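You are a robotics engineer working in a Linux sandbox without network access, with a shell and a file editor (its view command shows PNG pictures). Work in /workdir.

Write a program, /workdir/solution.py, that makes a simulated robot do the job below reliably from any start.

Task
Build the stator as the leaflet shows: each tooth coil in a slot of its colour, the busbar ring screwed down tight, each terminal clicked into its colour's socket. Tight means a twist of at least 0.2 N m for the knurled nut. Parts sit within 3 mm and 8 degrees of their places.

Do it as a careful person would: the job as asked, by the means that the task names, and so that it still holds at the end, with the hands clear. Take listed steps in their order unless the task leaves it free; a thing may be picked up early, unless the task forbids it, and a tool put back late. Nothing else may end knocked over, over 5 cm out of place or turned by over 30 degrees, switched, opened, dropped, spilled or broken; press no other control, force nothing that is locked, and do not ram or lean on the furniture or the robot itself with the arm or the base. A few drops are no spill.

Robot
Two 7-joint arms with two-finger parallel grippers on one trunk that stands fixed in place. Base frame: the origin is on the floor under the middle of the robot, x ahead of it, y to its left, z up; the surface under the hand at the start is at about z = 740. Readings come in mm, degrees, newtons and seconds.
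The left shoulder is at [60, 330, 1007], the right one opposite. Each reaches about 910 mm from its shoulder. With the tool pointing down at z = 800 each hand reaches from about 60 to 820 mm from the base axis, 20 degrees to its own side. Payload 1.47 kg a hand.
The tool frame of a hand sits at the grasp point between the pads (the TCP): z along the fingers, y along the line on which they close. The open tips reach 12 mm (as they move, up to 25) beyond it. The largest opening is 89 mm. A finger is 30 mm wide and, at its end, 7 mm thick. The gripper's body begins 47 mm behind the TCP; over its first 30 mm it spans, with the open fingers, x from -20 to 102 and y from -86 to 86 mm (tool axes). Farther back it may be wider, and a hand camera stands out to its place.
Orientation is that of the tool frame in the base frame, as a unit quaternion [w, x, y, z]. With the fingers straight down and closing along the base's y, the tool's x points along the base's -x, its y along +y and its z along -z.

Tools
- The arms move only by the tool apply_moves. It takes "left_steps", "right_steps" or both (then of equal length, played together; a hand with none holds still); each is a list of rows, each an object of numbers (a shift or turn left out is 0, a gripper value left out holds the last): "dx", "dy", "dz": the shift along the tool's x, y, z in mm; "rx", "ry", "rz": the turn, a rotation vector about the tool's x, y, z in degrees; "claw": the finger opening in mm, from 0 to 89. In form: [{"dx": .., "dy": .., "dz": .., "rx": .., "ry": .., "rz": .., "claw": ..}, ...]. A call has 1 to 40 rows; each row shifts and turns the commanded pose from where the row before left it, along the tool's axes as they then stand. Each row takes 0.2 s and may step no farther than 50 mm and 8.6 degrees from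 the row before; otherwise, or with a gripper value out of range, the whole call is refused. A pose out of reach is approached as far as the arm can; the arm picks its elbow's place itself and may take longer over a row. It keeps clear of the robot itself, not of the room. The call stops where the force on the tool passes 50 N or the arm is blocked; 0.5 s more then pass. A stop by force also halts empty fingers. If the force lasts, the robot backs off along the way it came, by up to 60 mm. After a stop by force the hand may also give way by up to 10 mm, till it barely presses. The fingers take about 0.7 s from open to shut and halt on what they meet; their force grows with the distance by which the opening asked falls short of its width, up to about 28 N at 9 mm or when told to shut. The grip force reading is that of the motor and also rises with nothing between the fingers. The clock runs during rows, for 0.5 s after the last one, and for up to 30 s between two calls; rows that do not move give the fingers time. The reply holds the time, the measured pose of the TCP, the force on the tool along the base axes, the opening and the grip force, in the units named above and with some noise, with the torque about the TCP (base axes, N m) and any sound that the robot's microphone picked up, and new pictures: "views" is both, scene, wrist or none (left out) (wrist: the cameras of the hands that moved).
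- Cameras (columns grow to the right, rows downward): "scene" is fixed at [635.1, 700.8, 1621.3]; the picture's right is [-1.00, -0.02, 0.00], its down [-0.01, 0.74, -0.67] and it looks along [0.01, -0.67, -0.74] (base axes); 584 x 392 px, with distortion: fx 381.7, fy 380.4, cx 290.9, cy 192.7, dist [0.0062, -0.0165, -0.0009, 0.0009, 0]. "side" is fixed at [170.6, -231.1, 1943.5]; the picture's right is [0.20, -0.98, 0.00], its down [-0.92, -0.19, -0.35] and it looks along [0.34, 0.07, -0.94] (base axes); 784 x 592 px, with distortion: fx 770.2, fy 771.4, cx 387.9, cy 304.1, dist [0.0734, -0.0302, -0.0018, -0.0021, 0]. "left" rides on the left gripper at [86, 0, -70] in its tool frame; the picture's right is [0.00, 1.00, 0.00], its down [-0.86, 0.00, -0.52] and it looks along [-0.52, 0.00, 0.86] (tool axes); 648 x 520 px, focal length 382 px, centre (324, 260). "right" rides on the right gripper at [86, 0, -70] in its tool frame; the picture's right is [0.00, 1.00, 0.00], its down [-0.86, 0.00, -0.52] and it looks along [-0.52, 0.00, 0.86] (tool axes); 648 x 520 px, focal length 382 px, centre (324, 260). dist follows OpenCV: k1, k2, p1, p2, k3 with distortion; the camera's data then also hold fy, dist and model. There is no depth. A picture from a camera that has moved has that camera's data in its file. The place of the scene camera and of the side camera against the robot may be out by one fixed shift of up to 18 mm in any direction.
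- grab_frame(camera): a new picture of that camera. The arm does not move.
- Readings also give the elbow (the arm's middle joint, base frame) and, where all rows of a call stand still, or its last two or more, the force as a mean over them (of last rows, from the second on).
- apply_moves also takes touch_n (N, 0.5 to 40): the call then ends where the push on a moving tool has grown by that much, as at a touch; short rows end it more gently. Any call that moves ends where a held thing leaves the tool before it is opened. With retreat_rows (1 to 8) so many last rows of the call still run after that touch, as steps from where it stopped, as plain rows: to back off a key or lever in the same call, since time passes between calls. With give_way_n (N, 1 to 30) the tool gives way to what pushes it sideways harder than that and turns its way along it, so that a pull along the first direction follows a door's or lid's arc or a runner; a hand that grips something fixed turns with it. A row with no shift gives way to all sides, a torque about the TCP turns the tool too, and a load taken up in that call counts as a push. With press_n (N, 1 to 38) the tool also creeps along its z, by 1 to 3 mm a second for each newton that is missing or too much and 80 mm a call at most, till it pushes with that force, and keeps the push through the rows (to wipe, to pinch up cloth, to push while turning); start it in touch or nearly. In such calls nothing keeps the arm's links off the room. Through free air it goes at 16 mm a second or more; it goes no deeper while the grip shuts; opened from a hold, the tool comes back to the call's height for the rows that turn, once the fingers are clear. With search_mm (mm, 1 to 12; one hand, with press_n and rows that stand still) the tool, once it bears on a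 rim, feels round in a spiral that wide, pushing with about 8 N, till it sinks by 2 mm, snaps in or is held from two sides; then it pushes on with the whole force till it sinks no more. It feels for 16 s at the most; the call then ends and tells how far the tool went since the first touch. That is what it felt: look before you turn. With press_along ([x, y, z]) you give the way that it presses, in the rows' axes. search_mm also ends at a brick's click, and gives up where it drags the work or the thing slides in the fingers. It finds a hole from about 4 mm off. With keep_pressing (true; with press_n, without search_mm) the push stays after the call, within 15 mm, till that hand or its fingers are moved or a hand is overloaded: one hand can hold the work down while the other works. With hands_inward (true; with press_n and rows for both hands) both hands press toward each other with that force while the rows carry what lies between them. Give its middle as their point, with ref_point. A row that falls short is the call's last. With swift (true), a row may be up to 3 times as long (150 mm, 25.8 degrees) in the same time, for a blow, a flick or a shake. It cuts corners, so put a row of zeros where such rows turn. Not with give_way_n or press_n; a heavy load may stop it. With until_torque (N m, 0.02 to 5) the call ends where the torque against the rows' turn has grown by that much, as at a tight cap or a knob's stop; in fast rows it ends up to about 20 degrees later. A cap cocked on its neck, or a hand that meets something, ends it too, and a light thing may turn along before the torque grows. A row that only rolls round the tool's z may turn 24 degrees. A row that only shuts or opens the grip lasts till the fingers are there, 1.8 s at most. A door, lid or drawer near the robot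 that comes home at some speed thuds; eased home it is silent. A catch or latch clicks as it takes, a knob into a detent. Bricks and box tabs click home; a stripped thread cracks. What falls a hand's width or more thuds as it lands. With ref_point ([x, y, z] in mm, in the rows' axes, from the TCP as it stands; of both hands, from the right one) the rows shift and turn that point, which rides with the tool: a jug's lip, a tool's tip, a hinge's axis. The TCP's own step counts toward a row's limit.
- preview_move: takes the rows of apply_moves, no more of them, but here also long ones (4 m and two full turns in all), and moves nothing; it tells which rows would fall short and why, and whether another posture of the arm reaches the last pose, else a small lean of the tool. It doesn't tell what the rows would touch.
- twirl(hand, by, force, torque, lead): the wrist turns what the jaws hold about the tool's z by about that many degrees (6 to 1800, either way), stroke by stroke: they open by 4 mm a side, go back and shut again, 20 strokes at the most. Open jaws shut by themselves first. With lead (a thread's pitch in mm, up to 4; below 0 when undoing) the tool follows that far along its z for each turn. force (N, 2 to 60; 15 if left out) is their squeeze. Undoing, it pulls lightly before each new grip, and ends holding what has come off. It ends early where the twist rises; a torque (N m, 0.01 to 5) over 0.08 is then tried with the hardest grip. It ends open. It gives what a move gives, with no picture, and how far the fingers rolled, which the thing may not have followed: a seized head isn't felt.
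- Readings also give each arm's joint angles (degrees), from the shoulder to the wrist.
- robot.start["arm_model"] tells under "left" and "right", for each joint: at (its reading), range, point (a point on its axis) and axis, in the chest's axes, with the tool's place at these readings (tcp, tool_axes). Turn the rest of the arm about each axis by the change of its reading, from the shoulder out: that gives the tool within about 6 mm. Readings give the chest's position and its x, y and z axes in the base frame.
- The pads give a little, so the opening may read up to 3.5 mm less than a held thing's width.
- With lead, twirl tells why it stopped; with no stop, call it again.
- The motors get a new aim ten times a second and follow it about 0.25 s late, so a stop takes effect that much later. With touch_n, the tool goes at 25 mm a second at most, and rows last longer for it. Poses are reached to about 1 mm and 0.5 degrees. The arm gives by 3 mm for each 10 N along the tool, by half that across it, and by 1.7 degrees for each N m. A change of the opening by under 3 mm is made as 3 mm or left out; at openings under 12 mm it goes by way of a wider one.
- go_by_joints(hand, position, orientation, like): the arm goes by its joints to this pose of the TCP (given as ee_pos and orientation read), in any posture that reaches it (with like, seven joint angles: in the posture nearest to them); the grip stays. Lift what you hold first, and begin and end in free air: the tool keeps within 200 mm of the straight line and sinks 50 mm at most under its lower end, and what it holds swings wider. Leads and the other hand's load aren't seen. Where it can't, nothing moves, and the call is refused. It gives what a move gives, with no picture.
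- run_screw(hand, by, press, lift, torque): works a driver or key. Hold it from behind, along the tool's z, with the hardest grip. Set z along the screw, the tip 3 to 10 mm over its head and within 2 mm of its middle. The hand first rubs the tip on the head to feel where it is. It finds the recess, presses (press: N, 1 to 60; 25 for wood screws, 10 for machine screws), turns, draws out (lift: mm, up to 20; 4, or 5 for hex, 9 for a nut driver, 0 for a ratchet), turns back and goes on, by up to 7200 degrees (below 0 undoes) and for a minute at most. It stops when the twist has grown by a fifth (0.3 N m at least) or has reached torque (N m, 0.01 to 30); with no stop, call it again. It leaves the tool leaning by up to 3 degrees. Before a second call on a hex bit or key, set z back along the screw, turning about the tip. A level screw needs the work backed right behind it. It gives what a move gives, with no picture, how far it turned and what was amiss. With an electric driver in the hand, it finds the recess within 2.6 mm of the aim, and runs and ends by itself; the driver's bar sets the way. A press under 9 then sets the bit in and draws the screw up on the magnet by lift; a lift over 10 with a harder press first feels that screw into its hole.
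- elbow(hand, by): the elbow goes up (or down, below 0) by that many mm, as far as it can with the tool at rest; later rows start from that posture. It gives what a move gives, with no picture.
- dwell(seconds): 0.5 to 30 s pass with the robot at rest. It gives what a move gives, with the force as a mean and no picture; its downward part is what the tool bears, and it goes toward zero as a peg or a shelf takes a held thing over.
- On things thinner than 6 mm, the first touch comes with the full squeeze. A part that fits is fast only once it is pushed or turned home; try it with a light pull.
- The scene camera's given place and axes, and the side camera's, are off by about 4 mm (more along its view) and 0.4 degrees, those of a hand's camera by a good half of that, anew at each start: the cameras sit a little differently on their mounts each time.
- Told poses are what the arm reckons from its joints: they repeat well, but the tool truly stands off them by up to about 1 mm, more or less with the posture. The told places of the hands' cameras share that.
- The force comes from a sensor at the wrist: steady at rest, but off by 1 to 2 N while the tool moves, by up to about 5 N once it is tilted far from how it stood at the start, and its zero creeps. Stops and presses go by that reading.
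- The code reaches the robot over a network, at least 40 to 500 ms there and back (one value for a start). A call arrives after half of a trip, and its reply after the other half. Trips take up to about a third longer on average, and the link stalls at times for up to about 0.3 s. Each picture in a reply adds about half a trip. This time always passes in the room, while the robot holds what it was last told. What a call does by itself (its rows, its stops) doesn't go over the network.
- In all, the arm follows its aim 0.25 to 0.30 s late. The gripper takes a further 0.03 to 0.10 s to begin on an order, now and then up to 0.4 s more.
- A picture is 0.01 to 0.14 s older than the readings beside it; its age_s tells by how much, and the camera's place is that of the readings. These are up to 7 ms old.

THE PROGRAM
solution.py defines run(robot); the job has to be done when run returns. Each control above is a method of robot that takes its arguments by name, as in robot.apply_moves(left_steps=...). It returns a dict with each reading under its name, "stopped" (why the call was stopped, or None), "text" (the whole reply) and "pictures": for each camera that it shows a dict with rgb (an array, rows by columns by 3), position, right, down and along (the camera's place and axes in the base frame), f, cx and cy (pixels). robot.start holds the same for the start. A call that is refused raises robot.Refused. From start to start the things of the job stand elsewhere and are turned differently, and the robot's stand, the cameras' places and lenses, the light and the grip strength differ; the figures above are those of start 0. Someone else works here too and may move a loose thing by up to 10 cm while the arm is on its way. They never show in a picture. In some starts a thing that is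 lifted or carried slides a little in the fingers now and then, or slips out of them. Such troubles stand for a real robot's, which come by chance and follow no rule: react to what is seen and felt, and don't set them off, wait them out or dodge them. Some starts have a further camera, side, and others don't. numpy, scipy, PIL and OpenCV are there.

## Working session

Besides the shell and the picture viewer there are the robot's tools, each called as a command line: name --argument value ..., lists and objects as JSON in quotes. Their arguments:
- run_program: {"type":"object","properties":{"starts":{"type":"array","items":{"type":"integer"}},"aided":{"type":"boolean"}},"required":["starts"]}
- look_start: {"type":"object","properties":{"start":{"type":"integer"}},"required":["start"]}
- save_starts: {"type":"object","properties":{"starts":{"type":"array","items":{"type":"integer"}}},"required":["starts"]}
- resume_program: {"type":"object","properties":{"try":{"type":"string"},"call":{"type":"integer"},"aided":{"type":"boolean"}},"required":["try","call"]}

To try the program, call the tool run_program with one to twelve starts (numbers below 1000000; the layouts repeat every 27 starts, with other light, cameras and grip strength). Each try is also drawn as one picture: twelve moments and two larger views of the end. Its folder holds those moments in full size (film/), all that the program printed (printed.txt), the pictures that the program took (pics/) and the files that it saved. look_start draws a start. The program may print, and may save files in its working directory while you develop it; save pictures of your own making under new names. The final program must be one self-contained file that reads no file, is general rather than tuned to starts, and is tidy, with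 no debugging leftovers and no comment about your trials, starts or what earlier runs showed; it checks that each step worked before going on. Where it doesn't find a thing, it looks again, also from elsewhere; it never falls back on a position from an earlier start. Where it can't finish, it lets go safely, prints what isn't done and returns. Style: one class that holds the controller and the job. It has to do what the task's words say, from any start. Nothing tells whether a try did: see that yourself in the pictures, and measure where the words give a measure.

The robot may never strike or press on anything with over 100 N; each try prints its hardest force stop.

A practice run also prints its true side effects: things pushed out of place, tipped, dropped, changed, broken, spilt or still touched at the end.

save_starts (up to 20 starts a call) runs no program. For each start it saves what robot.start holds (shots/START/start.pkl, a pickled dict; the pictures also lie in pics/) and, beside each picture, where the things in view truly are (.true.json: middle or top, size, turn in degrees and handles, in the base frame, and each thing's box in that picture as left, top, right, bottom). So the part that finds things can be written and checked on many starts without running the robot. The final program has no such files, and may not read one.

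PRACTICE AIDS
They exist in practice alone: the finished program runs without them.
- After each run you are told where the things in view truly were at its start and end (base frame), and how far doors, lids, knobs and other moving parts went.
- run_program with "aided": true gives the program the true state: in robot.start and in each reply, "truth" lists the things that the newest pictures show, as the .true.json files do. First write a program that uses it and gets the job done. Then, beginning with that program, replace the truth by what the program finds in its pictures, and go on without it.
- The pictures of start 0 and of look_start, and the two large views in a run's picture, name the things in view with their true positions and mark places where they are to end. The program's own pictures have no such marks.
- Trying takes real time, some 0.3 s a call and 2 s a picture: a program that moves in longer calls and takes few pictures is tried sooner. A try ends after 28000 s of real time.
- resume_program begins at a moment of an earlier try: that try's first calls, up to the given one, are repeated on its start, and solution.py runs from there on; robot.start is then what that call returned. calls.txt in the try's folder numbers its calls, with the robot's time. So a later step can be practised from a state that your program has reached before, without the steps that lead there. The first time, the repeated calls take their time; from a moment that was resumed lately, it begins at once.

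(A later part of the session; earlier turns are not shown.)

```bash
cd /workdir && cat src/00_head.py src/10_arm.py src/20_move.py
```

```text
"""Builds the stator: nine tooth coils, the busbar ring with its two nuts, three terminals.

Lengths are in mm and angles in degrees; a pose is a 4 x 4 matrix in the robot's base frame.
The parts are found in the pictures of the two hand cameras by drawing their known shapes over
the coloured areas. A part goes to its place in one grip where an arm can do that, and by way of
a free spot on the table where none can.
"""
import itertools
from collections import Counter
from functools import cmp_to_key
from types import SimpleNamespace as Record

import cv2
import numpy as np
from scipy.ndimage import map_coordinates, maximum_filter1d
from scipy.optimize import least_squares
from scipy.spatial.transform import Rotation


def shift(x=0.0, y=0.0, z=0.0):
    pose = np.eye(4)
    pose[:3, 3] = x, y, z
    return pose


def turn(x=0.0, y=0.0, z=0.0):
    """The turn by this rotation vector."""
    pose = np.eye(4)
    pose[:3, :3] = cv2.Rodrigues(np.radians([x, y, z], dtype=float))[0]
    return pose


def tool(point, yaw, pitch=0.0):
    """A hand pose: fingers down, the camera on the side of yaw, the tips swung that way by pitch."""
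    return shift(*point) @ turn(z=yaw) @ turn(x=180) @ turn(y=pitch)


def apply(pose, points):
    return np.asarray(points, float) @ pose[:3, :3].T + pose[:3, 3]


def heading(vector):
    return np.degrees(np.arctan2(vector[1], vector[0]))


def pitch_of(pose):
    return np.degrees(np.arcsin(pose[2, 0]))


def angle_between(first, second):
    return np.degrees(Rotation.from_matrix(first[:3, :3].T @ second[:3, :3]).magnitude())


def circle(radius, x=0.0, y=0.0, corners=24):
    angles = np.arange(corners) * 2 * np.pi / corners
    return np.c_[x + radius * np.cos(angles), y + radius * np.sin(angles)]


def spiral(step):
    """The points of a honeycomb, from its middle outward."""
    return np.vstack([(0, 0), circle(step, corners=6), circle(step * 1.73, corners=12)[1::2],
                      circle(step * 2, corners=6)])


def grown(mask):
    return cv2.dilate(mask.astype(np.uint8), np.ones((5, 5))) > 0


def resized(image, shape):
    return cv2.resize(image, (shape[1], shape[0]), interpolation=cv2.INTER_AREA)


def sort_of(thing):
    return thing.kind, thing.colour


def prism(outline, bottom, top, layer=None, strength=1.0):
    """A convex piece of a shape; layer is the index of its tint, None where it has no colour."""
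    corners = np.array([(x, y, z) for z in (bottom, top) for x, y in outline], float)
    ink = tuple(255 * strength * (layer == index) for index in range(3))
    return Record(corners=corners, low=corners.min(0), high=corners.max(0), ink=ink)


def wedge(*edges):
    """An outline that is symmetric about the x axis, from pairs of x and half width."""
    return [(x, side * half) for x, half in edges for side in (1, -1)]


HANDS = ("left", "right")
COLOURS = ("red", "yellow", "blue")
# Hue from, hue to, usual saturation.
TINTS = {"red": (-25, 10, 0.6), "yellow": (32, 70, 0.6), "blue": (195, 250, 0.55),
         "copper": (10, 31, 0.6), "brass": (27, 65, 0.38)}
BODY_TINTS = ("red", "brass", "blue")   # brass takes in yellow

# The parts in their own frames. A coil's x points to its dovetail, the ring's y to its sockets,
# a terminal's z to its pin. The rests are the ways in which a part lies still on the table.
SOCKET_SPACING, SOCKET_OFFSET, RING_HEIGHT = 32.0, 72.0, 12.0
COIL_HEIGHT, NUT_HEIGHT, TERMINAL_BODY, TERMINAL_LENGTH = 62.0, 14.0, 23.5, 33.5
SHAPES = {
    "coil": Record(
        middle=(0, 0, 31), radius=19, reach=36,
        pieces=[prism(wedge((-12, 10), (-2, 13), (12, 13)), 58, COIL_HEIGHT, 0),
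                prism(wedge((-12, 10), (-9.7, 10.3)), 5.5, 54),
                prism(wedge((-9.7, 10.5), (-8.4, 10.5)), 0, 58, 0),
                prism(wedge((-8.4, 10), (-2, 12.3), (10.5, 12.3)), 3, 56.5, 1),
                prism(wedge((10.5, 13), (12, 13)), 0, 58, 0),
                prism(wedge((12, 3.7), (16.5, 5.3)), 0, 48, 0, 0.3),
                prism(wedge((16.5, 5.3), (17.8, 5.8)), 0, 48)],
        rests=[np.eye(4), shift(z=13) @ turn(x=90), shift(z=13) @ turn(x=-90), shift(z=12) @ turn(y=-90),
               *(shift(z=17.6) @ turn(y=90) @ turn(z=roll) for roll in (0, 39, -39)),
               shift(z=COIL_HEIGHT) @ turn(x=180)]),
    "ring": Record(
        middle=(0, 20, 6), radius=112, reach=112,
        pieces=[piece for index in range(3) for x in [(index - 1) * SOCKET_SPACING] for piece in (
            prism(circle(11.25, x, SOCKET_OFFSET), RING_HEIGHT - 0.1, RING_HEIGHT, index),
            prism(circle(3, x, SOCKET_OFFSET), RING_HEIGHT, RING_HEIGHT + 0.1))],
        rests=[np.eye(4)]),
    "nut": Record(
        middle=(0, 0, 7), radius=13, reach=15,
        pieces=[prism(circle(8), 0, 4, 0), prism(circle(12.8), 4, NUT_HEIGHT, 0)],
        rests=[np.eye(4), shift(z=12.8) @ turn(y=90), shift(z=NUT_HEIGHT) @ turn(x=180)]),
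    "terminal": Record(
        middle=(0, 0, 16), radius=18, reach=18,
        pieces=[prism(circle(3.5), 0, 1.3, 1), prism(circle(7.5), 1.3, TERMINAL_BODY, 0),
                prism(circle(2.7), TERMINAL_BODY, TERMINAL_LENGTH - 0.5, 1)],
        rests=[shift(z=7.5) @ turn(y=90), np.eye(4)]),
}
# Points that cover the ring's underside; its far side may hang a little when it is held.
RING_COVER = np.array([(x, y, (y - 60) / 20) for x in range(-110, 111, 20) for y in range(-55, 90, 20)
                       if abs(x) < 60 or abs(y) < 20])

# The housing, whose frame lies on the table under the middle of its bore.
DOT_RADIUS, RIM_TOP = 70.3, 62.3
DOTS = np.c_[circle(DOT_RADIUS, corners=9), np.full(9, RIM_TOP)]
SLOT_RADIUS, BORE_FLOOR, PLATE_TOP = 43.0, 14.0, 10.0
STUDS, POST_TOP, STUD_TOP = ((0.0, 90.0), (0.0, -100.0)), 76.0, 104.0
RING_SEAT = shift(z=POST_TOP) @ turn(z=-90)
RING_TOP = POST_TOP + RING_HEIGHT
THREAD_START, THREAD_PITCH = RING_TOP + 7.0, 1.0
NUT_TORQUE, CLICK_FORCES = 0.3, (22.0, 27.0, 32.0)

NOMINAL_TABLE = 740.0
CLEAR_HEIGHT = 126.0    # over the table; nothing but the leaflet is taller
CARRY_MARGIN = 20.0     # the room that a carried part keeps from everything
CARRY_STEP = 20.0       # per row of 0.2 s
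RAKE_WIDTH, RAKE_DEPTH, RAKE_LENGTH = 36.0, 18.0, 30.0
MOST_ROWS = 40
WIDE_OPEN = 89.0
SURE_MATCH = 0.62       # a part is fitted only where its drawing matches the picture this well
ARM_REACH = 641.0       # from the shoulder to the wrist, with the elbow still a little bent


class StatorBuilder:
    """The controller of both arms, and the job."""

    def __init__(self, robot):
        self.robot, self.reply = robot, robot.start
        self.troubles = (RuntimeError, robot.Refused)
        self.arms = {hand: self.read_arm(hand) for hand in HANDS}
        self.table = NOMINAL_TABLE
        self.housing = None
        self.slot_colours = []
        self.furniture = []     # outlines of the leaflet and the terminal holder
        self.parts = []         # the loose parts, as last seen
        self.places = []        # where each part belongs, in the leaflet's order
        self.failures = []      # the tool poses of grips that came to nothing
        self.sounds = ""        # what the microphone has picked up lately

    # ------------------------------------------------------------------ the arms' geometry

    def read_arm(self, hand):
        start = self.robot.start
        model, picture = start["arm_model"][hand], start["pictures"][hand]
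        chest, tcp, camera = shift(*start["chest position"]), shift(*model["tcp"]), np.eye(4)
        for pose, axes in ((chest, start["chest axes"]), (tcp, model["tool_axes"]),
                           (camera, [picture["right"], picture["down"], picture["along"]])):
            pose[:3, :3] = Rotation.from_matrix(np.array(axes).T).as_matrix()
        axes = np.array(model["axis"]) @ chest[:3, :3].T
        points, aim = apply(chest, model["point"]), self.measured(hand)
        unmount = np.eye(4)
        unmount[:3, :3] = camera[:3, :3].T @ (chest @ tcp)[:3, :3]
        return Record(at=np.array(model["at"]), limits=np.array(model["range"]), points=points,
                      axes=axes / np.linalg.norm(axes, axis=1)[:, None], tcp=chest @ tcp,
                      shoulder=points[0], side=np.sign(points[0, 1]), aim=aim, unmount=unmount,
                      lens=shift(*camera[:3, :3].T @ (picture["position"] - aim[:3, 3])),
                      housing=None, load=None, parked=False)

    def forward(self, hand, joints):
        """For rows of joint angles: the tool's poses, and a point on each joint's axis and that axis."""
        arm = self.arms[hand]
        poses, points, axes = np.tile(np.eye(4), (len(joints), 1, 1)), [], []
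        for point, axis, change in zip(arm.points, arm.axes, np.radians(joints - arm.at).T):
            points.append(poses[:, :3, :3] @ point + poses[:, :3, 3])
            axes.append(poses[:, :3, :3] @ axis)
            step = np.tile(np.eye(4), (len(joints), 1, 1))
            step[:, :3, :3] = Rotation.from_rotvec(change[:, None] * axis).as_matrix()
            step[:, :3, 3] = point - step[:, :3, :3] @ point
            poses = poses @ step
        return poses @ arm.tcp, np.stack(points, 1), np.stack(axes, 1)

    def inverse(self, hand, poses, like=None):
        """Elbow-up joint angles for these poses, and a cost for each: infinite where out of reach."""
        arm = self.arms[hand]
        if like is None:
            wrists = poses[:, :3, 3] - 247 * poses[:, :3, 2] - arm.shoulder
            joints = np.tile([0.0, 15, 0, 100, 0, 65, 0], (len(poses), 1))
            joints[:, 0] = heading(wrists.T) * arm.axes[0, 2]
            now, _, axes = self.forward(hand, joints)
            offsets = Rotation.from_matrix(now[:, :3, :3].transpose(0, 2, 1) @ poses[:, :3, :3]).as_quat()
            sense = np.sign(axes[0, 6] @ now[0, :3, 2])
            joints[:, 6] = sense * np.degrees(2 * np.arctan2(offsets[:, 2], offsets[:, 3]))
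        else:
            joints = np.array(like, float)
            joints[:, 2] = 0
        moving = [0, 1, 3, 4, 5, 6]
        for _ in range(16):
            now, points, axes = self.forward(hand, joints)
            spin = Rotation.from_matrix(poses[:, :3, :3] @ now[:, :3, :3].transpose(0, 2, 1)).as_rotvec()
            error = np.c_[poses[:, :3, 3] - now[:, :3, 3], 200 * spin]
            slopes = np.concatenate([np.cross(axes, now[:, None, :3, 3] - points), 200 * axes], 2)[:, moving]
            step = np.degrees(np.linalg.solve(slopes @ slopes.transpose(0, 2, 1) + 30 * np.eye(6),
                                              slopes @ error[..., None])[..., 0])
            joints[:, moving] += step * np.minimum(1, 20 / (np.abs(step).max(1, keepdims=True) + 1e-9))
        if like is None:
            joints[:, 6] = (joints[:, 6] + 180) % 360 - 180
        spare = np.minimum(joints - arm.limits[:, 0], arm.limits[:, 1] - joints).min(1)
        slack = ARM_REACH - np.linalg.norm(points[:, 5] - arm.shoulder, axis=1)
        reached = ((np.linalg.norm(error, axis=1) < 0.5) & (spare > 6) & (slack > 0) & (joints[:, 5] > 12)
                   & (joints[:, 1] > -60) & (np.abs(joints[:, 4]) < 110) & (points[:, 5:, 0].min(1) > 200))
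        cost = (np.maximum(0, 1 - spare / 25) + np.maximum(0, 1 - slack / 20)
                + np.maximum(0, 1 - joints[:, 5] / 35) + np.abs(joints[:, 6]) / 400)
        return joints, np.where(reached, cost, np.inf)

    @staticmethod
    def fingertip(opening):
        """How far the fingertips reach past the tool's grasp point."""
        return np.sqrt(55.0 ** 2 - (opening / 2 - 8.93) ** 2) - 30.04

    def finger_points(self, *openings):
        """Points on the fingers' edges in the tool's frame, at each of these openings."""
        return np.array([(x, side * (opening / 2 + y), self.fingertip(opening) - back)
                         for opening in openings for side in (1, -1) for y, back, span in (
                             (0, 0, 5), (7, 0, 5), (12.5, 8, 5), (0, 9, 2), (7, 9, 2), (0, 18, 2),
                             (12.5, 18, 3), (0, 28, 2), (12.5, 28, 3))
                         for x in np.linspace(-15, 15, span)])

    def hand_balls(self, *openings):
        """Balls (x, y, z, radius) in the tool's frame that together cover the hand and its camera."""
        half = max(openings) / 2
        balls = [(0, side * y, z, radius) for side in (1, -1) for y, z, radius in (
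            (half + 12, -22, 17), (half + 20, -42, 18), (34, -66, 24), (20, -110, 38))]
        balls += [(0, 0, -70, 25), (-41, 0, -90, 20), (-41, 0, -110, 20), (50, 0, -76, 20),
                  (84, 0, -72, 25), (0, 0, -160, 52), (0, 0, -205, 52), (0, 0, -250, 55)]
        fingers = self.finger_points(*openings)
        return np.vstack([np.c_[fingers, np.zeros(len(fingers))], balls])

    # ------------------------------------------------------------------ what is in the way

    @staticmethod
    def block(pose, half_x, half_y, radius, top):
        """An obstacle that stands on the table: a rectangle round a pose, grown by a radius."""
        return [pose[0, 3], pose[1, 3], np.radians(heading(pose[:3, 0])), half_x, half_y, radius, top]

    def outline(self, part, margin=3.0):
        top = self.corners(part)[:, 2].max() + margin / 3
        if part.kind == "ring":
            return [self.block(part.pose, 0, 0, 58 + margin, top),
                    self.block(part.pose @ shift(5), 95, 0, 13 + margin, top),
                    self.block(part.pose @ shift(0, 68), 46, 18, margin, top)]
        points = self.corners(part)[:, :2].astype(np.float32)
        centre, (length, width), yaw = cv2.minAreaRect(points)
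        if self.is_round(part.kind, part.pose):
            return [self.block(shift(*centre), 0, 0, length / 2 + margin, top)]
        return [self.block(shift(*centre) @ turn(z=yaw), length / 2, width / 2, margin, top)]

    def fixture(self, finished=False):
        """The outlines of the housing, its plate first, and of what is fitted so far or in the end."""
        housing, level = self.housing, self.table
        rows = [self.block(housing @ shift(0, -4), 104, 121, 2, level + PLATE_TOP),
                self.block(housing, 102, 10, 3, level + 22),
                self.block(housing, 0, 0, 80, level + RIM_TOP + 1),
                self.block(housing, 0, 0, 57, level + POST_TOP)]
        for stud in STUDS:
            rows += [self.block(housing @ shift(*stud), 0, 0, 11, level + POST_TOP),
                     self.block(housing @ shift(*stud), 0, 0, 6, level + STUD_TOP + 2)]
        for place in self.places:
            if (finished or place.filled) and place.kind != "coil":
                rows += self.outline(Record(kind=place.kind, pose=housing @ place.pose), 1.0)
        return rows

    def obstacles(self, without=None, finished=False):
        rows = self.furniture + (self.fixture(finished) if self.housing is not None else [])
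        return rows + [row for part in self.parts if part is not without for row in self.outline(part)]

    @staticmethod
    def gaps(rows, points):
        """How far each point lies beside each obstacle (below zero: within it), and how far over it."""
        x, y, yaw, half_x, half_y, radius, top = np.array(rows, float).reshape(-1, 7).T
        east, north = points[..., :1] - x, points[..., 1:2] - y
        along = np.abs(east * np.cos(yaw) + north * np.sin(yaw)) - half_x
        across = np.abs(north * np.cos(yaw) - east * np.sin(yaw)) - half_y
        beside = np.hypot(np.maximum(along, 0), np.maximum(across, 0)) + np.minimum(np.maximum(along, across), 0)
        return beside - radius, points[..., 2:] - top

    def clearance(self, poses, balls, rows, floor):
        """For each tool pose, the least room that these balls keep from the obstacles and a floor."""
        centres = np.einsum("nij,bj->nbi", poses[:, :3, :3], balls[:, :3]) + poses[:, None, :3, 3]
        beside, above = self.gaps(rows, centres)
        room = np.where((beside > 0) & (above > 0), np.hypot(beside, above), np.maximum(beside, above))
        return (np.minimum(room.min(2, initial=np.inf), centres[..., 2] - floor) - balls[:, 3]).min(1)

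    def lack_of_room(self, poses, balls, rows):
        """By how much each tool pose is too low for these balls to pass the obstacles and the table."""
        centres = np.einsum("nij,bj->nbi", poses[:, :3, :3], balls[:, :3]) + poses[:, None, :3, 3]
        beside, above = self.gaps(rows, centres)
        radii = balls[:, 3] + CARRY_MARGIN
        squares = radii[:, None] ** 2 - np.maximum(beside, 0) ** 2
        lacks = np.where(squares > 0, np.sqrt(np.abs(squares)) - above, -np.inf).max(2)
        return np.maximum(lacks, self.table + radii - centres[..., 2]).max(1)

    def plate_gap(self, point):
        return self.gaps(self.fixture()[:1], point)[0][0]

    def is_open_ground(self, point):
        """Whether a point lies on the bench or the plate, off the housing and the furniture."""
        rows = self.furniture + self.fixture()[2:3]
        return (abs(point[1] - self.housing[1, 3]) < 645 and 170 < point[0] < 1000
                and self.gaps(rows, point)[0].min() > -3)

    # ------------------------------------------------------------------ moving

    def measured(self, hand):
        pose = shift(*self.reply[hand + "_ee_pos"])
        pose[:3, :3] = Rotation.from_quat(np.roll(self.reply[hand + "_orientation"], -1)).as_matrix()
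        return pose

    def opening(self, hand):
        return self.reply[hand + "_grip_width"]

    def take_reply(self, hand, reply):
        """Keeps a reply, and tells whether the call ran to its end."""
        self.reply, self.arms[hand].parked = reply, False
        self.sounds += str(reply.get("heard") or "")
        return not reply["stopped"]

    def check_load(self, hand):
        arm = self.arms[hand]
        if arm.load and (self.opening(hand) < 3 or "left the tool" in (self.reply["stopped"] or "")):
            kind, arm.load = arm.load.kind, None
            raise RuntimeError(f"the {kind} slipped out of the fingers")

    def play(self, hand, rows, **options):
        return self.take_reply(hand, self.robot.apply_moves(**{hand + "_steps": rows}, **options))

    @staticmethod
    def rows_between(start, goal, step):
        """The rows that lead straight from one tool pose to another."""
        way = goal[:3, 3] - start[:3, 3]
        spin = Rotation.from_matrix(start[:3, :3].T @ goal[:3, :3]).as_rotvec(degrees=True)
        count = int(min(MOST_ROWS, max(1, np.ceil(np.linalg.norm(way) / step), np.ceil(np.linalg.norm(spin) / 7))))
        return [dict(zip(("dx", "dy", "dz", "rx", "ry", "rz"), map(float, np.r_[
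            (start @ turn(*spin * index / count))[:3, :3].T @ way, spin] / count))) for index in range(count)]

    def line(self, hand, goal, step=30.0, claw=None, touch=None):
        """Moves the tool straight to a pose. With touch, tells whether it got there without one."""
        arm = self.arms[hand]
        start, way = arm.aim, goal[:3, 3] - arm.aim[:3, 3]
        rows = self.rows_between(start, goal, step)
        if claw is not None:
            rows[0]["claw"] = float(claw)
        arrived = self.play(hand, rows, **({"touch_n": touch} if touch else {}))
        if arrived:
            arm.aim = goal
        elif "on the row's line" in self.reply["stopped"]:
            share = (self.measured(hand)[:3, 3] - start[:3, 3]) @ way / (way @ way + 1e-9)
            arm.aim = shift(*way * (share - 1)) @ goal
        else:
            arm.aim = self.measured(hand)
        self.check_load(hand)
        if not arrived and not touch:
            raise RuntimeError(f"the {hand} hand was stopped on its way")
        return arrived

    def rise(self, hand, height, **options):
        return self.line(hand, shift(z=height) @ self.arms[hand].aim, **options)

    def lower(self, hand, goal, touch=4.0, step=4.0):
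        """Goes gently to a pose till something is felt; returns by how much the tool ends over it."""
        self.line(hand, goal, step=step, touch=touch)
        return self.measured(hand)[2, 3] - goal[2, 3]

    def hold_still(self, hand, row, **options):
        if not self.play(hand, [row], **options):
            self.arms[hand].aim = self.measured(hand)
        self.check_load(hand)

    def set_claw(self, hand, opening):
        self.hold_still(hand, {"claw": float(min(opening, WIDE_OPEN))})

    def carried_balls(self, hand):
        """Balls in the tool's frame that cover the hand and what it holds."""
        balls, load = self.hand_balls(self.opening(hand)), self.arms[hand].load
        if load:
            points = (RING_COVER if load.kind == "ring"
                      else self.corners(Record(kind=load.kind, pose=np.eye(4)))[::3])
            balls = np.vstack([balls, np.c_[apply(np.linalg.inv(load.grip), points), np.zeros(len(points))]])
        return balls

    def rise_clear(self, hand):
        """Lifts the hand, with whatever it holds, to the clear height."""
        height = -self.clearance(self.arms[hand].aim[None], self.carried_balls(hand), [], self.table + CLEAR_HEIGHT)[0]
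        if height > 1:
            self.rise(hand, height)

    def route(self, hand, start, end, depth=3):
        """Postures that lead from one to another with the hand kept at the clear height."""
        path = np.linspace(start, end, 13)
        poses = self.forward(hand, path)[0]
        room = self.clearance(poses, self.carried_balls(hand), self.furniture, self.table + CLEAR_HEIGHT)
        lack = max(0, min(room[0], room[-1], 0) - room.min())
        if depth == 0 or lack < 3 and np.abs(end - start).max() < 100:
            return [end]
        joints, cost = self.inverse(hand, (shift(z=lack + 10) @ poses[6])[None], path[6:7])
        middle = joints[0] if np.isfinite(cost[0]) else path[6] - (0, 3 + lack / 8, 0, 0, 0, 0, 0)
        return self.route(hand, start, middle, depth - 1) + self.route(hand, middle, end, depth - 1)

    def swing(self, hand, joints, depth=2):
        """Goes to a posture by the joints, in halves where the whole way is refused."""
        arm = self.arms[hand]
        pose = self.forward(hand, joints[None])[0][0]
        try:
            arrived = self.take_reply(hand, self.robot.go_by_joints(
                hand=hand, position=pose[:3, 3].tolist(), like=joints.tolist(),
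                orientation=np.roll(Rotation.from_matrix(pose[:3, :3]).as_quat(), 1).tolist()))
        except self.robot.Refused:
            if depth == 0:
                raise
            self.swing(hand, (joints + self.reply[hand + "_joint angles"]) / 2, depth - 1)
            return self.swing(hand, joints, depth - 1)
        arm.aim = pose if arrived else self.measured(hand)
        self.check_load(hand)
        if not arrived:
            raise RuntimeError(f"the {hand} arm was stopped on its way")

    def reaches(self, hand, *poses):
        return np.isfinite(self.inverse(hand, np.array(poses))[1]).all()

    def travel(self, hand, goal):
        """Brings the hand through free air to a pose at the clear height or over it."""
        joints, cost = self.inverse(hand, goal[None])
        if np.isinf(cost[0]):
            raise RuntimeError(f"a pose is out of the {hand} arm's reach")
        self.rise_clear(hand)
        for posture in self.route(hand, np.array(self.reply[hand + "_joint angles"]), joints[0]):
            self.swing(hand, posture)

    def way_round(self, hand, start, end, berth):
        """Evenly spaced postures from one to another, and tool poses like theirs that give the
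        housing's axis this berth with the held part, but for the way out and the way in."""
        load = self.arms[hand].load
        shares = np.linspace(0, 1, 200)
        poses = self.forward(hand, start + np.outer(shares, end - start))[0]
        spokes = (poses @ np.linalg.inv(load.grip) @ shift(*SHAPES[load.kind].middle) - self.housing)[:, :2, 3]
        radii, angles = np.hypot(*spokes.T), np.unwrap(np.arctan2(*spokes.T))
        funnels = np.min([radii[at] + 2 * berth * np.abs(angles - angles[at]) for at in (0, -1)], 0)
        points = poses[:, :2, 3] + spokes * np.maximum(0, np.minimum(berth, funnels) / radii - 1)[:, None]
        rows = np.r_[0, np.cumsum(np.maximum(np.linalg.norm(np.diff(points, axis=0), axis=1) / CARRY_STEP,
                                             np.array(list(map(angle_between, poses, poses[1:]))) / 6) + 1e-6)]
        marks = np.linspace(0, rows[-1], int(rows[-1]) + 2)
        path = start + np.outer(np.interp(marks, rows, shares), end - start)
        poses = self.forward(hand, path)[0]
        poses[:, :2, 3] = np.transpose([np.interp(marks, rows, values) for values in points.T])
        return path, poses

    def low_way(self, hand, goal):
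        """Poses that lead from where the hand is to over a goal. They climb as late and sink as soon
        as what stands on the way allows, and keep a small part off the open stator if the arm can."""
        arm = self.arms[hand]
        start = self.inverse(hand, arm.aim[None], [self.reply[hand + "_joint angles"]])[0][0]
        end = self.inverse(hand, shift(z=40) @ goal[None])[0][0]
        for berth in (0,) if arm.load.kind == "ring" else (130, 100, 75, 0):
            path, poses = self.way_round(hand, start, end, berth)
            poses[0], poses[-1] = arm.aim, goal
            heights = poses[:, 2, 3] + self.lack_of_room(poses, self.carried_balls(hand), self.obstacles())
            heights[[0, -1]] = np.maximum(heights[[0, -1]], poses[[0, -1], 2, 3])
            heights = maximum_filter1d(heights, 3)
            poses[:, 2, 3] = np.minimum(np.maximum.accumulate(heights), np.maximum.accumulate(heights[::-1])[::-1])
            if np.isfinite(self.inverse(hand, poses, path)[1]).all():
                break
        return poses

    def carry(self, hand, goal):
        """Brings the held part over a tool pose, slowly and low: if it slips, it does not go far."""
        arm = self.arms[hand]
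        way = [arm.aim, *self.low_way(hand, goal)]
        rows = [row for start, end in zip(way, way[1:]) for row in self.rows_between(start, end, 1.2 * CARRY_STEP)]
        for first in range(0, len(rows), MOST_ROWS):
            if not self.play(hand, rows[first:first + MOST_ROWS]):
                arm.aim = self.measured(hand)
                self.check_load(hand)
                raise RuntimeError(f"the {hand} hand was stopped on its way")
        arm.aim = way[-1]
        self.check_load(hand)

    def park(self, hand):
        arm = self.arms[hand]
        if not arm.parked:
            self.travel(hand, tool(arm.shoulder + (320, 230 * arm.side, 80), 35 * arm.side))
            arm.parked = True

    def work_with(self, hand):
        """Takes the other arm out of the way."""
        self.park(HANDS[1 - HANDS.index(hand)])
```

```bash
cd /workdir && cat src/30_see.py src/40_find.py | head -c 29500
```

```text
    # ------------------------------------------------------------------ pictures

    @staticmethod
    def balanced(picture):
        """A picture without its grain and colour cast, given that most of what it shows is grey; and
        the same with each overexposed channel raised to the brightest, so that glare has no tint."""
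        raw = cv2.GaussianBlur(picture["rgb"].astype(np.float32), (0, 0), 0.7)
        sample = raw[::4, ::4].reshape(-1, 3) + 0.1
        sample = sample[(sample.max(1) > 60) & (sample.max(1) < 245)]
        rgb = raw / np.median(sample / sample.mean(1, keepdims=True), 0)
        return rgb, np.where(raw > 251, rgb.max(2, keepdims=True), rgb)

    def view_from(self, hand, reply):
        """The hand camera's picture in a reply, with how strongly each pixel has each tint."""
        picture = reply["pictures"][hand]
        rgb, mended = self.balanced(picture)
        hue = (cv2.cvtColor(mended, cv2.COLOR_RGB2HSV)[..., 0] + 60) % 360 - 60
        saturation = np.ptp(mended, axis=2) / (mended.max(2) + 8)
        tints = {name: np.clip(np.minimum(hue - low, high - hue) / 4 + 0.5, 0, 1)
                 * np.clip(2 * saturation / usual - 0.5, 0, 1)
                 for name, (low, high, usual) in TINTS.items()}
        told = shift(*reply[hand + "_ee_pos"])
        told[:3, :3] = Rotation.from_matrix(
            np.array([picture["right"], picture["down"], picture["along"]]).T).as_matrix()
        view = Record(hand=hand, rgb=rgb, hue=hue, tints=tints, told=told, focal=picture["f"],
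                      centre=np.array([picture["cx"], picture["cy"]]) - 0.5,
                      pose=told @ self.arms[hand].lens)
        view.tool = told @ self.arms[hand].unmount
        view.clear = self.clear_area(view, reply[hand + "_grip_width"])
        view.cores = [cv2.erode((tints[name] > 0.5).astype(np.uint8), np.ones((3, 3))) for name in BODY_TINTS]
        view.owner = np.argmin([cv2.distanceTransform(1 - core, cv2.DIST_L2, 3) for core in view.cores], 0)
        view.coloured = sum(tints.values()) > 0.5
        return view

    def clear_area(self, view, opening):
        """The part of a picture that is off its border and not hidden by the fingers."""
        clear = np.zeros(view.hue.shape, np.uint8)
        clear[2:-2, 2:-2] = 1
        for side, profile in itertools.product((1, -1), (((-1, 1), (8, 1), (14, -8), (14, -38), (-1, -38)),
                                                         ((5, -38), (20, -38), (40, -65), (5, -65)))):
            corners = [(x, side * (opening / 2 + y), self.fingertip(opening) + z) for x in (-16, 16) for y, z in profile]
            outline = self.project(view, apply(view.tool, corners))
            cv2.fillConvexPoly(clear, cv2.convexHull(outline.astype(np.int32)), 0)
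        return clear.astype(bool)

    @staticmethod
    def project(view, points, pose=None):
        pose = view.pose if pose is None else pose
        local = (points - pose[:3, 3]) @ pose[:3, :3]
        return local[..., :2] / np.maximum(local[..., 2:], 1) * view.focal + view.centre

    @staticmethod
    def unproject(view, pixels, height):
        """Where the rays through these pixels meet the level plane at this height."""
        pixels = np.atleast_2d(pixels)
        rays = np.c_[(pixels - view.centre) / view.focal, np.ones(len(pixels))] @ view.pose[:3, :3].T
        eye = view.pose[:3, 3]
        return eye + rays * ((height - eye[2]) / np.minimum(rays[:, 2], -0.05))[:, None]

    def in_sight(self, view, points):
        columns, rows = np.round(self.project(view, points)).astype(int).T
        height, width = view.clear.shape
        return view.clear[np.clip(rows, 0, height - 1), np.clip(columns, 0, width - 1)]

    @staticmethod
    def blobs(view, mask, least=12):
        """The connected areas of a mask that are wholly in sight."""
        count, labels, stats, centres = cv2.connectedComponentsWithStats(mask.astype(np.uint8))
        cut = set(np.unique(labels[~view.clear]))
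        return [Record(labels=labels, label=label, box=stats[label, :4], area=stats[label, 4],
                       pixel=centres[label])
                for label in range(1, count) if stats[label, 4] >= least and label not in cut]

    def spots(self, view, height, diameter):
        """Round coloured marks of this size, taken to lie level at this height."""
        found = []
        for colour in COLOURS:
            for blob in self.blobs(view, view.tints[colour] > 0.5):
                point, right, below = self.unproject(view, blob.pixel + [(0, 0), (1, 0), (0, 1)], height)
                size = np.sqrt(blob.area * np.linalg.norm(np.cross(right - point, below - point)) * 4 / np.pi)
                if 0.75 < size / diameter < 1.35:
                    found.append(Record(colour=colour, pixel=blob.pixel, point=point))
        return found

    # ------------------------------------------------------------------ fitting shapes to pictures

    @staticmethod
    def tints_of(part):
        return {"ring": COLOURS, "nut": ("brass",)}.get(part.kind, (part.colour, "copper"))

    @staticmethod
    def is_round(kind, pose):
        """Whether the part looks alike from all sides as it stands."""
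        return kind in ("nut", "terminal") and abs(pose[2, 2]) > 0.9

    @staticmethod
    def middle(part):
        return apply(part.pose, SHAPES[part.kind].middle)

    @staticmethod
    def corners(part):
        return apply(part.pose, np.vstack([piece.corners for piece in SHAPES[part.kind].pieces]))

    def silhouette(self, view, points):
        outline = cv2.convexHull(self.project(view, points).astype(np.int32))
        return cv2.fillConvexPoly(np.zeros(view.hue.shape, np.uint8), outline, 1) > 0

    def window(self, view, part, pixels, margin, own=None):
        """A box round these pixels, with the part's tints as they show there and each one's weight.
        Copper fades at a slant, so it counts for less where little of it shows. With a mask of the
        part's own area, what is coloured outside it has no weight."""
        limit = np.array(view.hue.shape[::-1])
        left, top = np.clip(pixels.min(0) - margin, 0, limit - 2).astype(int)
        right, bottom = np.clip(pixels.max(0) + margin, (left + 2, top + 2), limit).astype(int)
        area = np.s_[top:bottom, left:right]
        own = True if own is None else own[area]
        shown, weight = np.zeros((2, bottom - top, right - left, 3), np.float32)
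        for layer, name in enumerate(self.tints_of(part)):
            shown[..., layer] = view.tints[name][area] * own
            weight[..., layer] = view.clear[area] & (own | ~view.coloured[area])
            if name == "copper":
                weight[..., layer] *= np.clip(2 * shown[..., layer].sum() / (shown.sum() + 1e-6), 0.3, 0.8)
        return Record(view=view, corner=np.array([left, top]), shown=shown * weight, weight=weight)

    def paint(self, window, kind, pose, fine):
        """The inks of a part at this pose in a window, with this many dots to a pixel's side."""
        eye = apply(np.linalg.inv(pose), window.view.pose[:3, 3])

        def far_first(first, second):
            for axis in (2, 0):
                if first.high[axis] <= second.low[axis]:
                    return -1 if eye[axis] > second.low[axis] else 1
                if second.high[axis] <= first.low[axis]:
                    return 1 if eye[axis] > first.low[axis] else -1
            return 0

        height, width, _ = window.shown.shape
        canvas = np.zeros((round(height * fine), round(width * fine), 3), np.uint8)
        for piece in sorted(SHAPES[kind].pieces, key=cmp_to_key(far_first)):
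            pixels = (self.project(window.view, apply(pose, piece.corners)) - window.corner + 0.5) * fine - 0.5
            outline = cv2.convexHull(np.round(np.clip(pixels, -9999, 9999) * 16).astype(np.int32))
            cv2.fillConvexPoly(canvas, outline, piece.ink, cv2.LINE_8, 4)
        return canvas

    def draw(self, window, kind, pose):
        """The tints that a part at this pose would show in a window."""
        return resized(self.paint(window, kind, pose, 3), window.shown.shape) * window.weight / 255

    def match(self, window, kind, pose):
        """The share of the drawn and the shown tints that agree."""
        drawn = self.draw(window, kind, pose)
        return float(np.minimum(drawn, window.shown).sum() / (np.maximum(drawn, window.shown).sum() + 1e-6))

    def fit(self, window, part, free=(0, 1, 5), axes=np.eye(4)):
        """Moves a part till its drawing matches the picture, and returns how well it then does.
        free picks from the three shifts and the three turns along the given axes."""
        frame = axes.copy()
        frame[:3, 3] = self.middle(part)
        local = np.linalg.inv(frame) @ part.pose
        pixel = np.linalg.norm(frame[:3, 3] - window.view.pose[:3, 3]) / window.view.focal
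        lever = 0.7 * SHAPES[part.kind].radius

        def pose_at(values):
            change = np.zeros(6)
            change[list(free)] = values * pixel
            return frame @ shift(*change[:3]) @ turn(*np.degrees(change[3:] / lever)) @ local

        def drawn(values, blur):
            return cv2.GaussianBlur(self.draw(window, part.kind, pose_at(values)), (0, 0), blur).ravel()

        values, unit = np.zeros(len(free)), np.eye(len(free))
        for blur in (2.0, 1.0):
            wanted = cv2.GaussianBlur(window.shown, (0, 0), blur).ravel()
            for _ in range(5):
                slopes = np.array([drawn(values + step, blur) - drawn(values - step, blur)
                                   for step in unit * 0.5 * blur]) / blur
                step = np.linalg.solve(slopes @ slopes.T + 0.02 * unit, slopes @ (wanted - drawn(values, blur)))
                values += np.clip(step, -2 * blur, 2 * blur)
                if np.abs(step).max() < 0.1 * blur:
                    break
        part.pose = pose_at(values)
        return self.match(window, part.kind, part.pose)

    def guesses(self, view, mask, sort, rests, level):
        """A sort of part in each of these rests and turned every way, slid over a mask: the best few."""
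        shape, pixel = SHAPES[sort.kind], np.argwhere(mask).mean(0)[::-1]
        reach = shape.reach * view.focal / np.linalg.norm(self.unproject(view, pixel, level + 15) - view.pose[:3, 3])
        window = self.window(view, sort, pixel[None], 1.8 * reach + 4, grown(mask))
        scale = min(1, 20 / reach)
        size, slide = np.round(np.array(window.shown.shape[:2]) * scale).astype(int), int(0.9 * reach * scale)
        shown, weight = (np.pad(resized(layers, size), [(slide, slide)] * 2 + [(0, 0)])
                         for layers in (window.shown, window.weight))
        found = []
        for rest in rests:
            middle = apply(rest, shape.middle)
            point = self.unproject(view, pixel, level + middle[2])[0]
            for yaw in [0] if self.is_round(sort.kind, rest) else range(0, 360, 20):
                pose = shift(*point) @ turn(z=yaw) @ shift(*-middle) @ rest
                inks = resized(self.paint(window, sort.kind, pose, 2 * scale), size).astype(np.float32) / 255
                hit, drawn = (cv2.matchTemplate(layers, inks, cv2.TM_CCORR) for layers in (shown, weight))
                scores = hit / (np.maximum(drawn, 0.6 * drawn.max()) + shown.sum() - hit + 1e-6)
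                _, score, _, offset = cv2.minMaxLoc(scores)
                moved = self.unproject(view, pixel + (np.array(offset) - slide) / scale, point[2])[0]
                found.append(Record(**vars(sort), pose=shift(*moved - point) @ pose, level=level, score=score))
        distinct = []
        for guess in sorted(found, key=lambda guess: -guess.score):
            if len(distinct) < 5 and all(angle_between(guess.pose, other.pose) > 35 for other in distinct):
                distinct.append(guess)
        return distinct

    def refine(self, view, mask, part):
        """Fits a guessed part to a mask and to whatever else of its tints it covers, and scores it."""
        tinted = sum(view.tints[name] for name in self.tints_of(part)) > 0.5
        own = grown(mask | tinted & self.silhouette(view, self.corners(part)))
        pixels = np.vstack([np.argwhere(mask)[:, ::-1], self.project(view, self.corners(part))])
        window = self.window(view, part, pixels, 6 + np.ptp(pixels, axis=0).max() / 10, own)
        part.score = self.fit(window, part, (0, 1) if self.is_round(part.kind, part.pose) else (0, 1, 5))
        part.score -= (~self.in_sight(view, self.corners(part))).mean()
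        if part.kind == "nut" and not self.face_agrees(view, part):
            part.score -= 0.2

    def explain(self, view, mask, sorts, level):
        """The part that a mask shows at this level, or None. Unusual rests are tried where the usual fail."""
        best = None
        for rests, handicap in ((slice(0, 1), 0.0), (slice(1, None), 0.04)):
            guesses = [guess for sort in sorts
                       for guess in self.guesses(view, mask, sort, SHAPES[sort.kind].rests[rests], level)]
            least = max(0.22, 0.75 * max(guess.score for guess in guesses), best.score - 0.3 if best else 0)
            for guess in filter(lambda guess: guess.score > least, guesses):
                self.refine(view, mask, guess)
                guess.score -= handicap
                if guess.score > (best.score if best else 0.3):
                    best = guess
            if best and best.score > 0.8:
                break
        return best

    def face_agrees(self, view, nut):
        """Whether the picture shows the face that a nut would turn to it: a hole in either one, the
        collar's edge in the lower one alone. Of a nut seen edge on, the outline tells enough."""
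        ray = (view.pose[:3, 3] - self.middle(nut)) @ nut.pose[:3, :3]
        if abs(ray[2]) < 0.45 * np.linalg.norm(ray):
            return True

        def levels(inner, outer):
            rounds = [np.c_[circle(radius), np.full(24, NUT_HEIGHT * (ray[2] > 0))]
                      for radius in np.linspace(inner, outer, 13)]
            columns, rows = np.moveaxis(self.project(view, apply(nut.pose, rounds)), 2, 0)
            return map_coordinates(view.rgb.mean(2), [rows, columns], order=1)

        band = levels(6.5, 9.5)
        collar = np.percentile(np.ptp(band, axis=0), 75) > 0.12 * np.median(band)
        hole = np.median(levels(0, 2)) < 0.75 * np.median(levels(4.5, 6))
        return collar == (ray[2] < 0) and (hole or not self.is_round("nut", nut.pose))

    def find_ring(self, view, level):
        """The ring, from two or three of its socket discs and the copper bars beside them, or None."""
        bars = np.vstack([np.c_[circle(radius), np.full(24, RING_HEIGHT)] for radius in range(38, 56, 2)])
        for first, second in itertools.combinations(self.spots(view, level + RING_HEIGHT, 21.7), 2):
            places = [(COLOURS.index(disc.colour) - 1) * SOCKET_SPACING for disc in (first, second)]
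            span = second.point - first.point
            if first.colour == second.colour or abs(np.linalg.norm(span) / (places[1] - places[0]) - 1) > 0.09:
                continue
            pose = shift(*first.point) @ turn(z=heading(span)) @ shift(-places[0], -SOCKET_OFFSET, -RING_HEIGHT)
            points = apply(pose, bars)
            columns, rows = np.round(self.project(view, points[self.in_sight(view, points)])).astype(int).T
            if len(rows) < 40 or view.tints["copper"][rows, columns].mean() > 0.08:
                ring = Record(kind="ring", colour=None, pose=pose, level=level)
                ring.score = self.fit(self.window(view, ring, self.project(view, self.corners(ring)), 6), ring)
                if ring.score > 0.6 and (len(rows) >= 40 or ring.score > 0.85):
                    return ring
        return None

    def shows_fixture(self, view, pixel):
        """Whether the ray through a pixel meets the housing's top, a fitted part or the leaflet."""
        ray = np.vstack([self.unproject(view, pixel, self.table + height) for height in range(60, 200, 6)])
        beside, above = self.gaps(self.furniture + self.fixture(), ray)
        return ((beside < 0) & (above < 0)).any()

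    def identify(self, view, mask, colour):
        """The loose part of this body colour that a mask shows, on the table or on the plate; or None."""
        own = mask & (view.cores[COLOURS.index(colour)] > 0)
        if own.sum() < max(15, 0.06 * mask.sum()):
            return None
        sorts = [Record(kind=kind, colour=colour) for kind in ("coil", "terminal")]
        if colour == "yellow":
            hue = np.median(view.hue[own])
            sorts = sorts * int(hue > 41) + [Record(kind="nut", colour=None)] * int(hue < 47)
        pixel = np.argwhere(mask).mean(0)[::-1]
        levels = {self.plate_gap(self.unproject(view, pixel, self.table + height)[0]) < 0 for height in (12, 45)}
        readings = [self.explain(view, mask, sorts, self.table + PLATE_TOP * on_plate) for on_plate in levels]
        return max((part for part in readings if part and self.is_open_ground(self.middle(part))), default=None,
                   key=lambda part: part.score + ((self.plate_gap(self.middle(part)) < -2) == (part.level > self.table)))

    def parts_in(self, view, mask, colour):
        """The parts that a mask shows: one, or two that touch in the picture."""
        whole = self.identify(view, mask, colour)
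        if whole and whole.score < 0.72:
            left = mask & ~grown(self.silhouette(view, self.corners(whole)))
            piece = max(self.blobs(view, left, max(60, 0.08 * mask.sum())), key=lambda blob: blob.area, default=None)
            second = piece and self.identify(view, piece.labels == piece.label, colour)
            first = second and self.identify(view, mask & ~grown(self.silhouette(view, self.corners(second))), colour)
            if first and min(first.score, second.score) > max(0.55, whole.score) and not self.overlap(first, second):
                return [first, second]
        return [whole] if whole and whole.score > 0.45 else []

    def overlap(self, part, other):
        return self.gaps(self.outline(part), self.middle(other))[0].min() < 3

    def find_parts(self, view, near=None, within=np.inf):
        """The loose parts that a picture shows, or those of them that lie near a point."""
        ring = self.find_ring(view, self.table)
        found = [ring] if ring and self.is_open_ground(self.middle(ring)) else []
        for index, colour in enumerate(COLOURS):
            tint = view.tints[BODY_TINTS[index]] + view.tints["copper"] * (view.owner == index)
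            for blob in self.blobs(view, cv2.morphologyEx(tint, cv2.MORPH_CLOSE, np.ones((3, 3))) > 0.5, 60):
                low, high = (self.unproject(view, blob.pixel, self.table + height)[0] for height in (12, 45))
                if not (self.shows_fixture(view, blob.pixel)
                        or not (self.is_open_ground(low) or self.is_open_ground(high))
                        or near is not None and np.linalg.norm((low - near)[:2]) > within
                        or ring and self.gaps(self.outline(ring), low)[0].min() < 0):
                    found += self.parts_in(view, blob.labels == blob.label, colour)
        return found
    # ------------------------------------------------------------------ finding things

    def snap(self, hand):
        self.hold_still(hand, {"dz": 0.0}, views="wrist")
        return self.view_from(hand, self.reply)

    def aimed(self, hand, point, yaw, pitch, distance):
        """The tool pose that has a point in the middle of the hand's picture, this far off."""
        arm, pose = self.arms[hand], tool((0, 0, 0), yaw, pitch)
        centre = apply(pose @ np.linalg.inv(arm.unmount) @ arm.lens, (0, 0, distance))
        return shift(*(point - centre)) @ pose

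    def look_from(self, hand, pose):
        self.work_with(hand)
        self.travel(hand, pose)
        if self.opening(hand) < WIDE_OPEN - 5:
            self.set_claw(hand, WIDE_OPEN)
        return self.snap(hand)

    def viewpoints(self, hand, point, distance, slants):
        """Those poses that the arm can take for a look at a point, from pairs of yaw and pitch."""
        outward = heading(point - self.arms[hand].shoulder)
        poses = np.array([self.aimed(hand, point, outward + yaw, pitch, distance) for yaw, pitch in slants])
        room = self.clearance(poses, self.hand_balls(WIDE_OPEN), self.furniture, self.table + CLEAR_HEIGHT)
        return poses[np.isfinite(self.inverse(hand, poses)[1]) & (room > 0)]

    def look_at(self, point, distance=330.0, attempt=0):
        """A view of a point by the nearer hand; each attempt gives another one."""
        slants = [(0, 10), (70, 10), (-70, 10), (0, 31), (50, 31), (-50, 31), (0, 50), (130, 0), (-130, 0)]
        for hand in sorted(HANDS, key=lambda hand: np.linalg.norm(point - self.arms[hand].shoulder)):
            poses = self.viewpoints(hand, point, distance, slants)
            if len(poses):
                return self.look_from(hand, poses[attempt % len(poses)])
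        raise RuntimeError("neither camera gets a view of the spot")

    def survey(self, attempt=0):
        """Views of the whole bench from high up; each attempt takes them from other places."""
        ahead, aside = ((0, 0), (-45, 90), (45, -90))[attempt % 3]
        views = []
        for hand in HANDS:
            side = self.arms[hand].side
            for x, y, pitch in ((700, 450, 31), (410, 450, 20), (410, 150, 20), (700, 150, 31)):
                point = np.array([x + ahead, side * (y + aside), self.table])
                views.append(self.look_from(hand, self.aimed(hand, point, 0, pitch, 470)))
        return views

    def find_housing(self, views):
        """Sets the housing's pose and its slots' colours from the nine dots on its rim."""
        dots = [dot for view in views for dot in self.spots(view, self.table + RIM_TOP, 11.0)]
        points = np.array([dot.point for dot in dots]).reshape(-1, 3)
        chord, best = np.linalg.norm(DOTS[1] - DOTS[0]), (0, None, None)
        for first, second in itertools.permutations(points, 2):
            if abs(np.linalg.norm(second - first) - chord) < 5:
                yaw = heading(second - first) - heading(DOTS[1] - DOTS[0])
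                pose = shift(*first) @ turn(z=yaw) @ shift(*-DOTS[0]) @ turn(z=-40 * round(yaw / 40))
                near = np.linalg.norm(apply(pose, DOTS)[:, None] - points, axis=2) < 10
                if near.any(1).all() and near.sum() > best[0]:
                    best = near.sum(), pose, near
        if best[0]:
            self.housing = best[1]
            self.slot_colours = [max(COLOURS, key=lambda colour: sum(
                dot.colour == colour for dot in itertools.compress(dots, row))) for row in best[2]]
        return sorted(self.slot_colours) == sorted(COLOURS * 3)

    def find_furniture(self, views):
        """Sets the outlines of the two pale things: the terminal holder and the leaning leaflet."""
        holder, paper = [], []
        for view in views:
            level = view.rgb.mean(2)
            warmth = (view.rgb[..., 0] - view.rgb[..., 2]) / (level + 1)
            pale = (level > 1.08 * np.median(level[view.clear])) & (warmth > 0.035) & (warmth < 0.3)
            pale = cv2.morphologyEx(pale.astype(np.uint8), cv2.MORPH_OPEN, np.ones((5, 5)))
            for contour in cv2.findContours(pale, cv2.RETR_EXTERNAL, cv2.CHAIN_APPROX_NONE)[0]:
                top = self.unproject(view, contour[:, 0], self.table + 15)[:, :2]
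                centre, size, yaw = cv2.minAreaRect(top.astype(np.float32))
                ahead, aside = centre - self.housing[:2, 3]
                if np.allclose(sorted(size), (44, 130), atol=7) and np.hypot(ahead, aside) > 160:
                    holder = [self.block(shift(*centre) @ turn(z=yaw), size[0] / 2, size[1] / 2, 6, self.table + 17)]
                elif min(size) > 90 and ahead > 150 and abs(aside) < 400:
                    paper.extend(self.unproject(view, contour[:, 0], self.table)[:, :2])
        self.furniture = holder + (self.leaflet_outline(np.array(paper)) if paper else [])
        return bool(paper)

    def leaflet_outline(self, points):
        """Steps that cover the leaflet, whose foot is the straight near edge of these points."""
        def foot(yaw):
            local = points @ turn(z=yaw)[:2, :2]
            return local[local[:, 0] < np.percentile(local[:, 0], 0.5) + 9]

        yaw = max(np.arange(-25, 25, 0.5), key=lambda yaw: len(foot(yaw)) - 20 * foot(yaw)[:, 0].std())
        edge = foot(yaw)
        frame = turn(z=yaw) @ shift(np.percentile(edge[:, 0], 20), (edge[:, 1].min() + edge[:, 1].max()) / 2)
        backs = np.r_[0:15:3, 15:50:7, 50:141:18]
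        return [self.block(frame @ shift(100 + back / 2), 100 - back / 2, np.ptp(edge[:, 1]) / 2, 2,
                           self.table + 1.8 * farther) for back, farther in zip(backs, backs[1:])]

    def dot_sightings(self, view, housing, within):
        """Pairs of a rim dot's number and the spot in the picture that shows it."""
        spots = self.spots(view, housing[2, 3] + RIM_TOP, 11.0)
        return [(index, spot) for index, point in enumerate(apply(housing, DOTS)) for spot in spots
                if spot.colour == self.slot_colours[index] and np.linalg.norm(spot.point - point) < within]

    def calibrate(self, hand):
        """Fits the camera's mounting, and the housing's pose as this arm reckons it, to the rim's dots."""
        arm = self.arms[hand]
        poses = self.viewpoints(hand, apply(self.housing, (0, 0, RIM_TOP)), 245,
                                [(-150, -12), (-80, 12), (0, 35), (0, 0), (80, 12), (150, -12),
                                 (50, 35), (-50, 35), (0, 55)])
        views = [self.look_from(hand, pose) for pose in poses[:6]]
        sightings = [(view, index, spot.pixel) for view in views
                     for index, spot in self.dot_sightings(view, self.housing, 14)]
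        if len(sightings) < 18:
            raise RuntimeError(f"the {hand} camera sees too little of the housing's dots")

        def unpack(values):
            return (arm.lens @ shift(*values[:3]) @ turn(*values[3:6]),
                    self.housing @ shift(*values[6:9]) @ turn(z=values[9]))

        def misses(values):
            lens, housing = unpack(values)
            return np.concatenate([self.project(view, apply(housing, DOTS[index]), view.told @ lens) - pixel
                                   for view, index, pixel in sightings] + [values[:3] / 8, values[3:6]])

        arm.lens, arm.housing = unpack(least_squares(misses, np.zeros(10), loss="soft_l1", f_scale=0.5).x)
        self.housing, self.table = arm.housing, arm.housing[2, 3]

    def feel_rim(self, hand):
        """Sets the housing's height, as this arm reckons it, by a touch on the near side of the rim."""
        arm, rim = self.arms[hand], Record(kind="rim", pose=shift(z=RIM_TOP - 0.3))
        outward = heading(arm.housing[:3, 3] - arm.shoulder)
        point = apply(turn(z=outward), (-DOT_RADIUS, 0, 0))
        self.travel(hand, tool(apply(arm.housing @ rim.pose, point) + (0, 0, 100), outward, 20))
        height = self.feel(hand, rim, point, 6)
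        if abs(height) > 4:
            raise RuntimeError("the housing's rim is not felt where it was seen")
        arm.housing = shift(z=height) @ arm.housing

    def note(self, views, near=None, within=np.inf):
        """Brings the list of loose parts up to date with these views, or with a patch of them."""
        def telling(part, view):
            """A match tells more for a larger part, at some slant, and from near by."""
            ray = self.middle(part) - view.pose[:3, 3]
            return (part.score + SHAPES[part.kind].reach / 160 + 0.6 * min(np.hypot(*ray[:2]) / -ray[2], 0.5)
                    - np.linalg.norm(ray) / 1500)

        def expected(part):
            return ((near is None or np.linalg.norm((self.middle(part) - near)[:2]) < within - 15)
                    and any(self.in_sight(view, self.corners(part)).all() for view in views))

        found = [(telling(part, view), part) for view in views for part in self.find_parts(view, near, within)]
        found.sort(key=lambda entry: -entry[0])
        kept = []
        for part in [part for _, part in found] + [part for part in self.parts if not expected(part)]:
            if not any(other.kind == part.kind == "ring" or self.overlap(other, part) for other in kept):
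                kept.append(part)
        self.parts = kept

    def missing(self):
        """The sorts of part that are still needed, and of which too few have been seen."""
        needed = Counter(sort_of(place) for place in self.places if not place.filled)
        return needed - Counter(map(sort_of, self.parts))

    def search(self, spot, attempt, lost):
        """Looks for parts that are missing beyond those lost before: round a spot from several
        sides, then over the whole bench."""
        for side in range(3):
            if self.missing() - lost:
                self.note([self.look_at(spot, attempt=3 * attempt + side)])
        if self.missing() - lost:
            self.note(self.survey(attempt))

    def get_bearings(self):
        """Finds the housing, the furniture and the loose parts, and calibrates both cameras."""
        for hand in HANDS:
            self.park(hand)
        views = []
  
```

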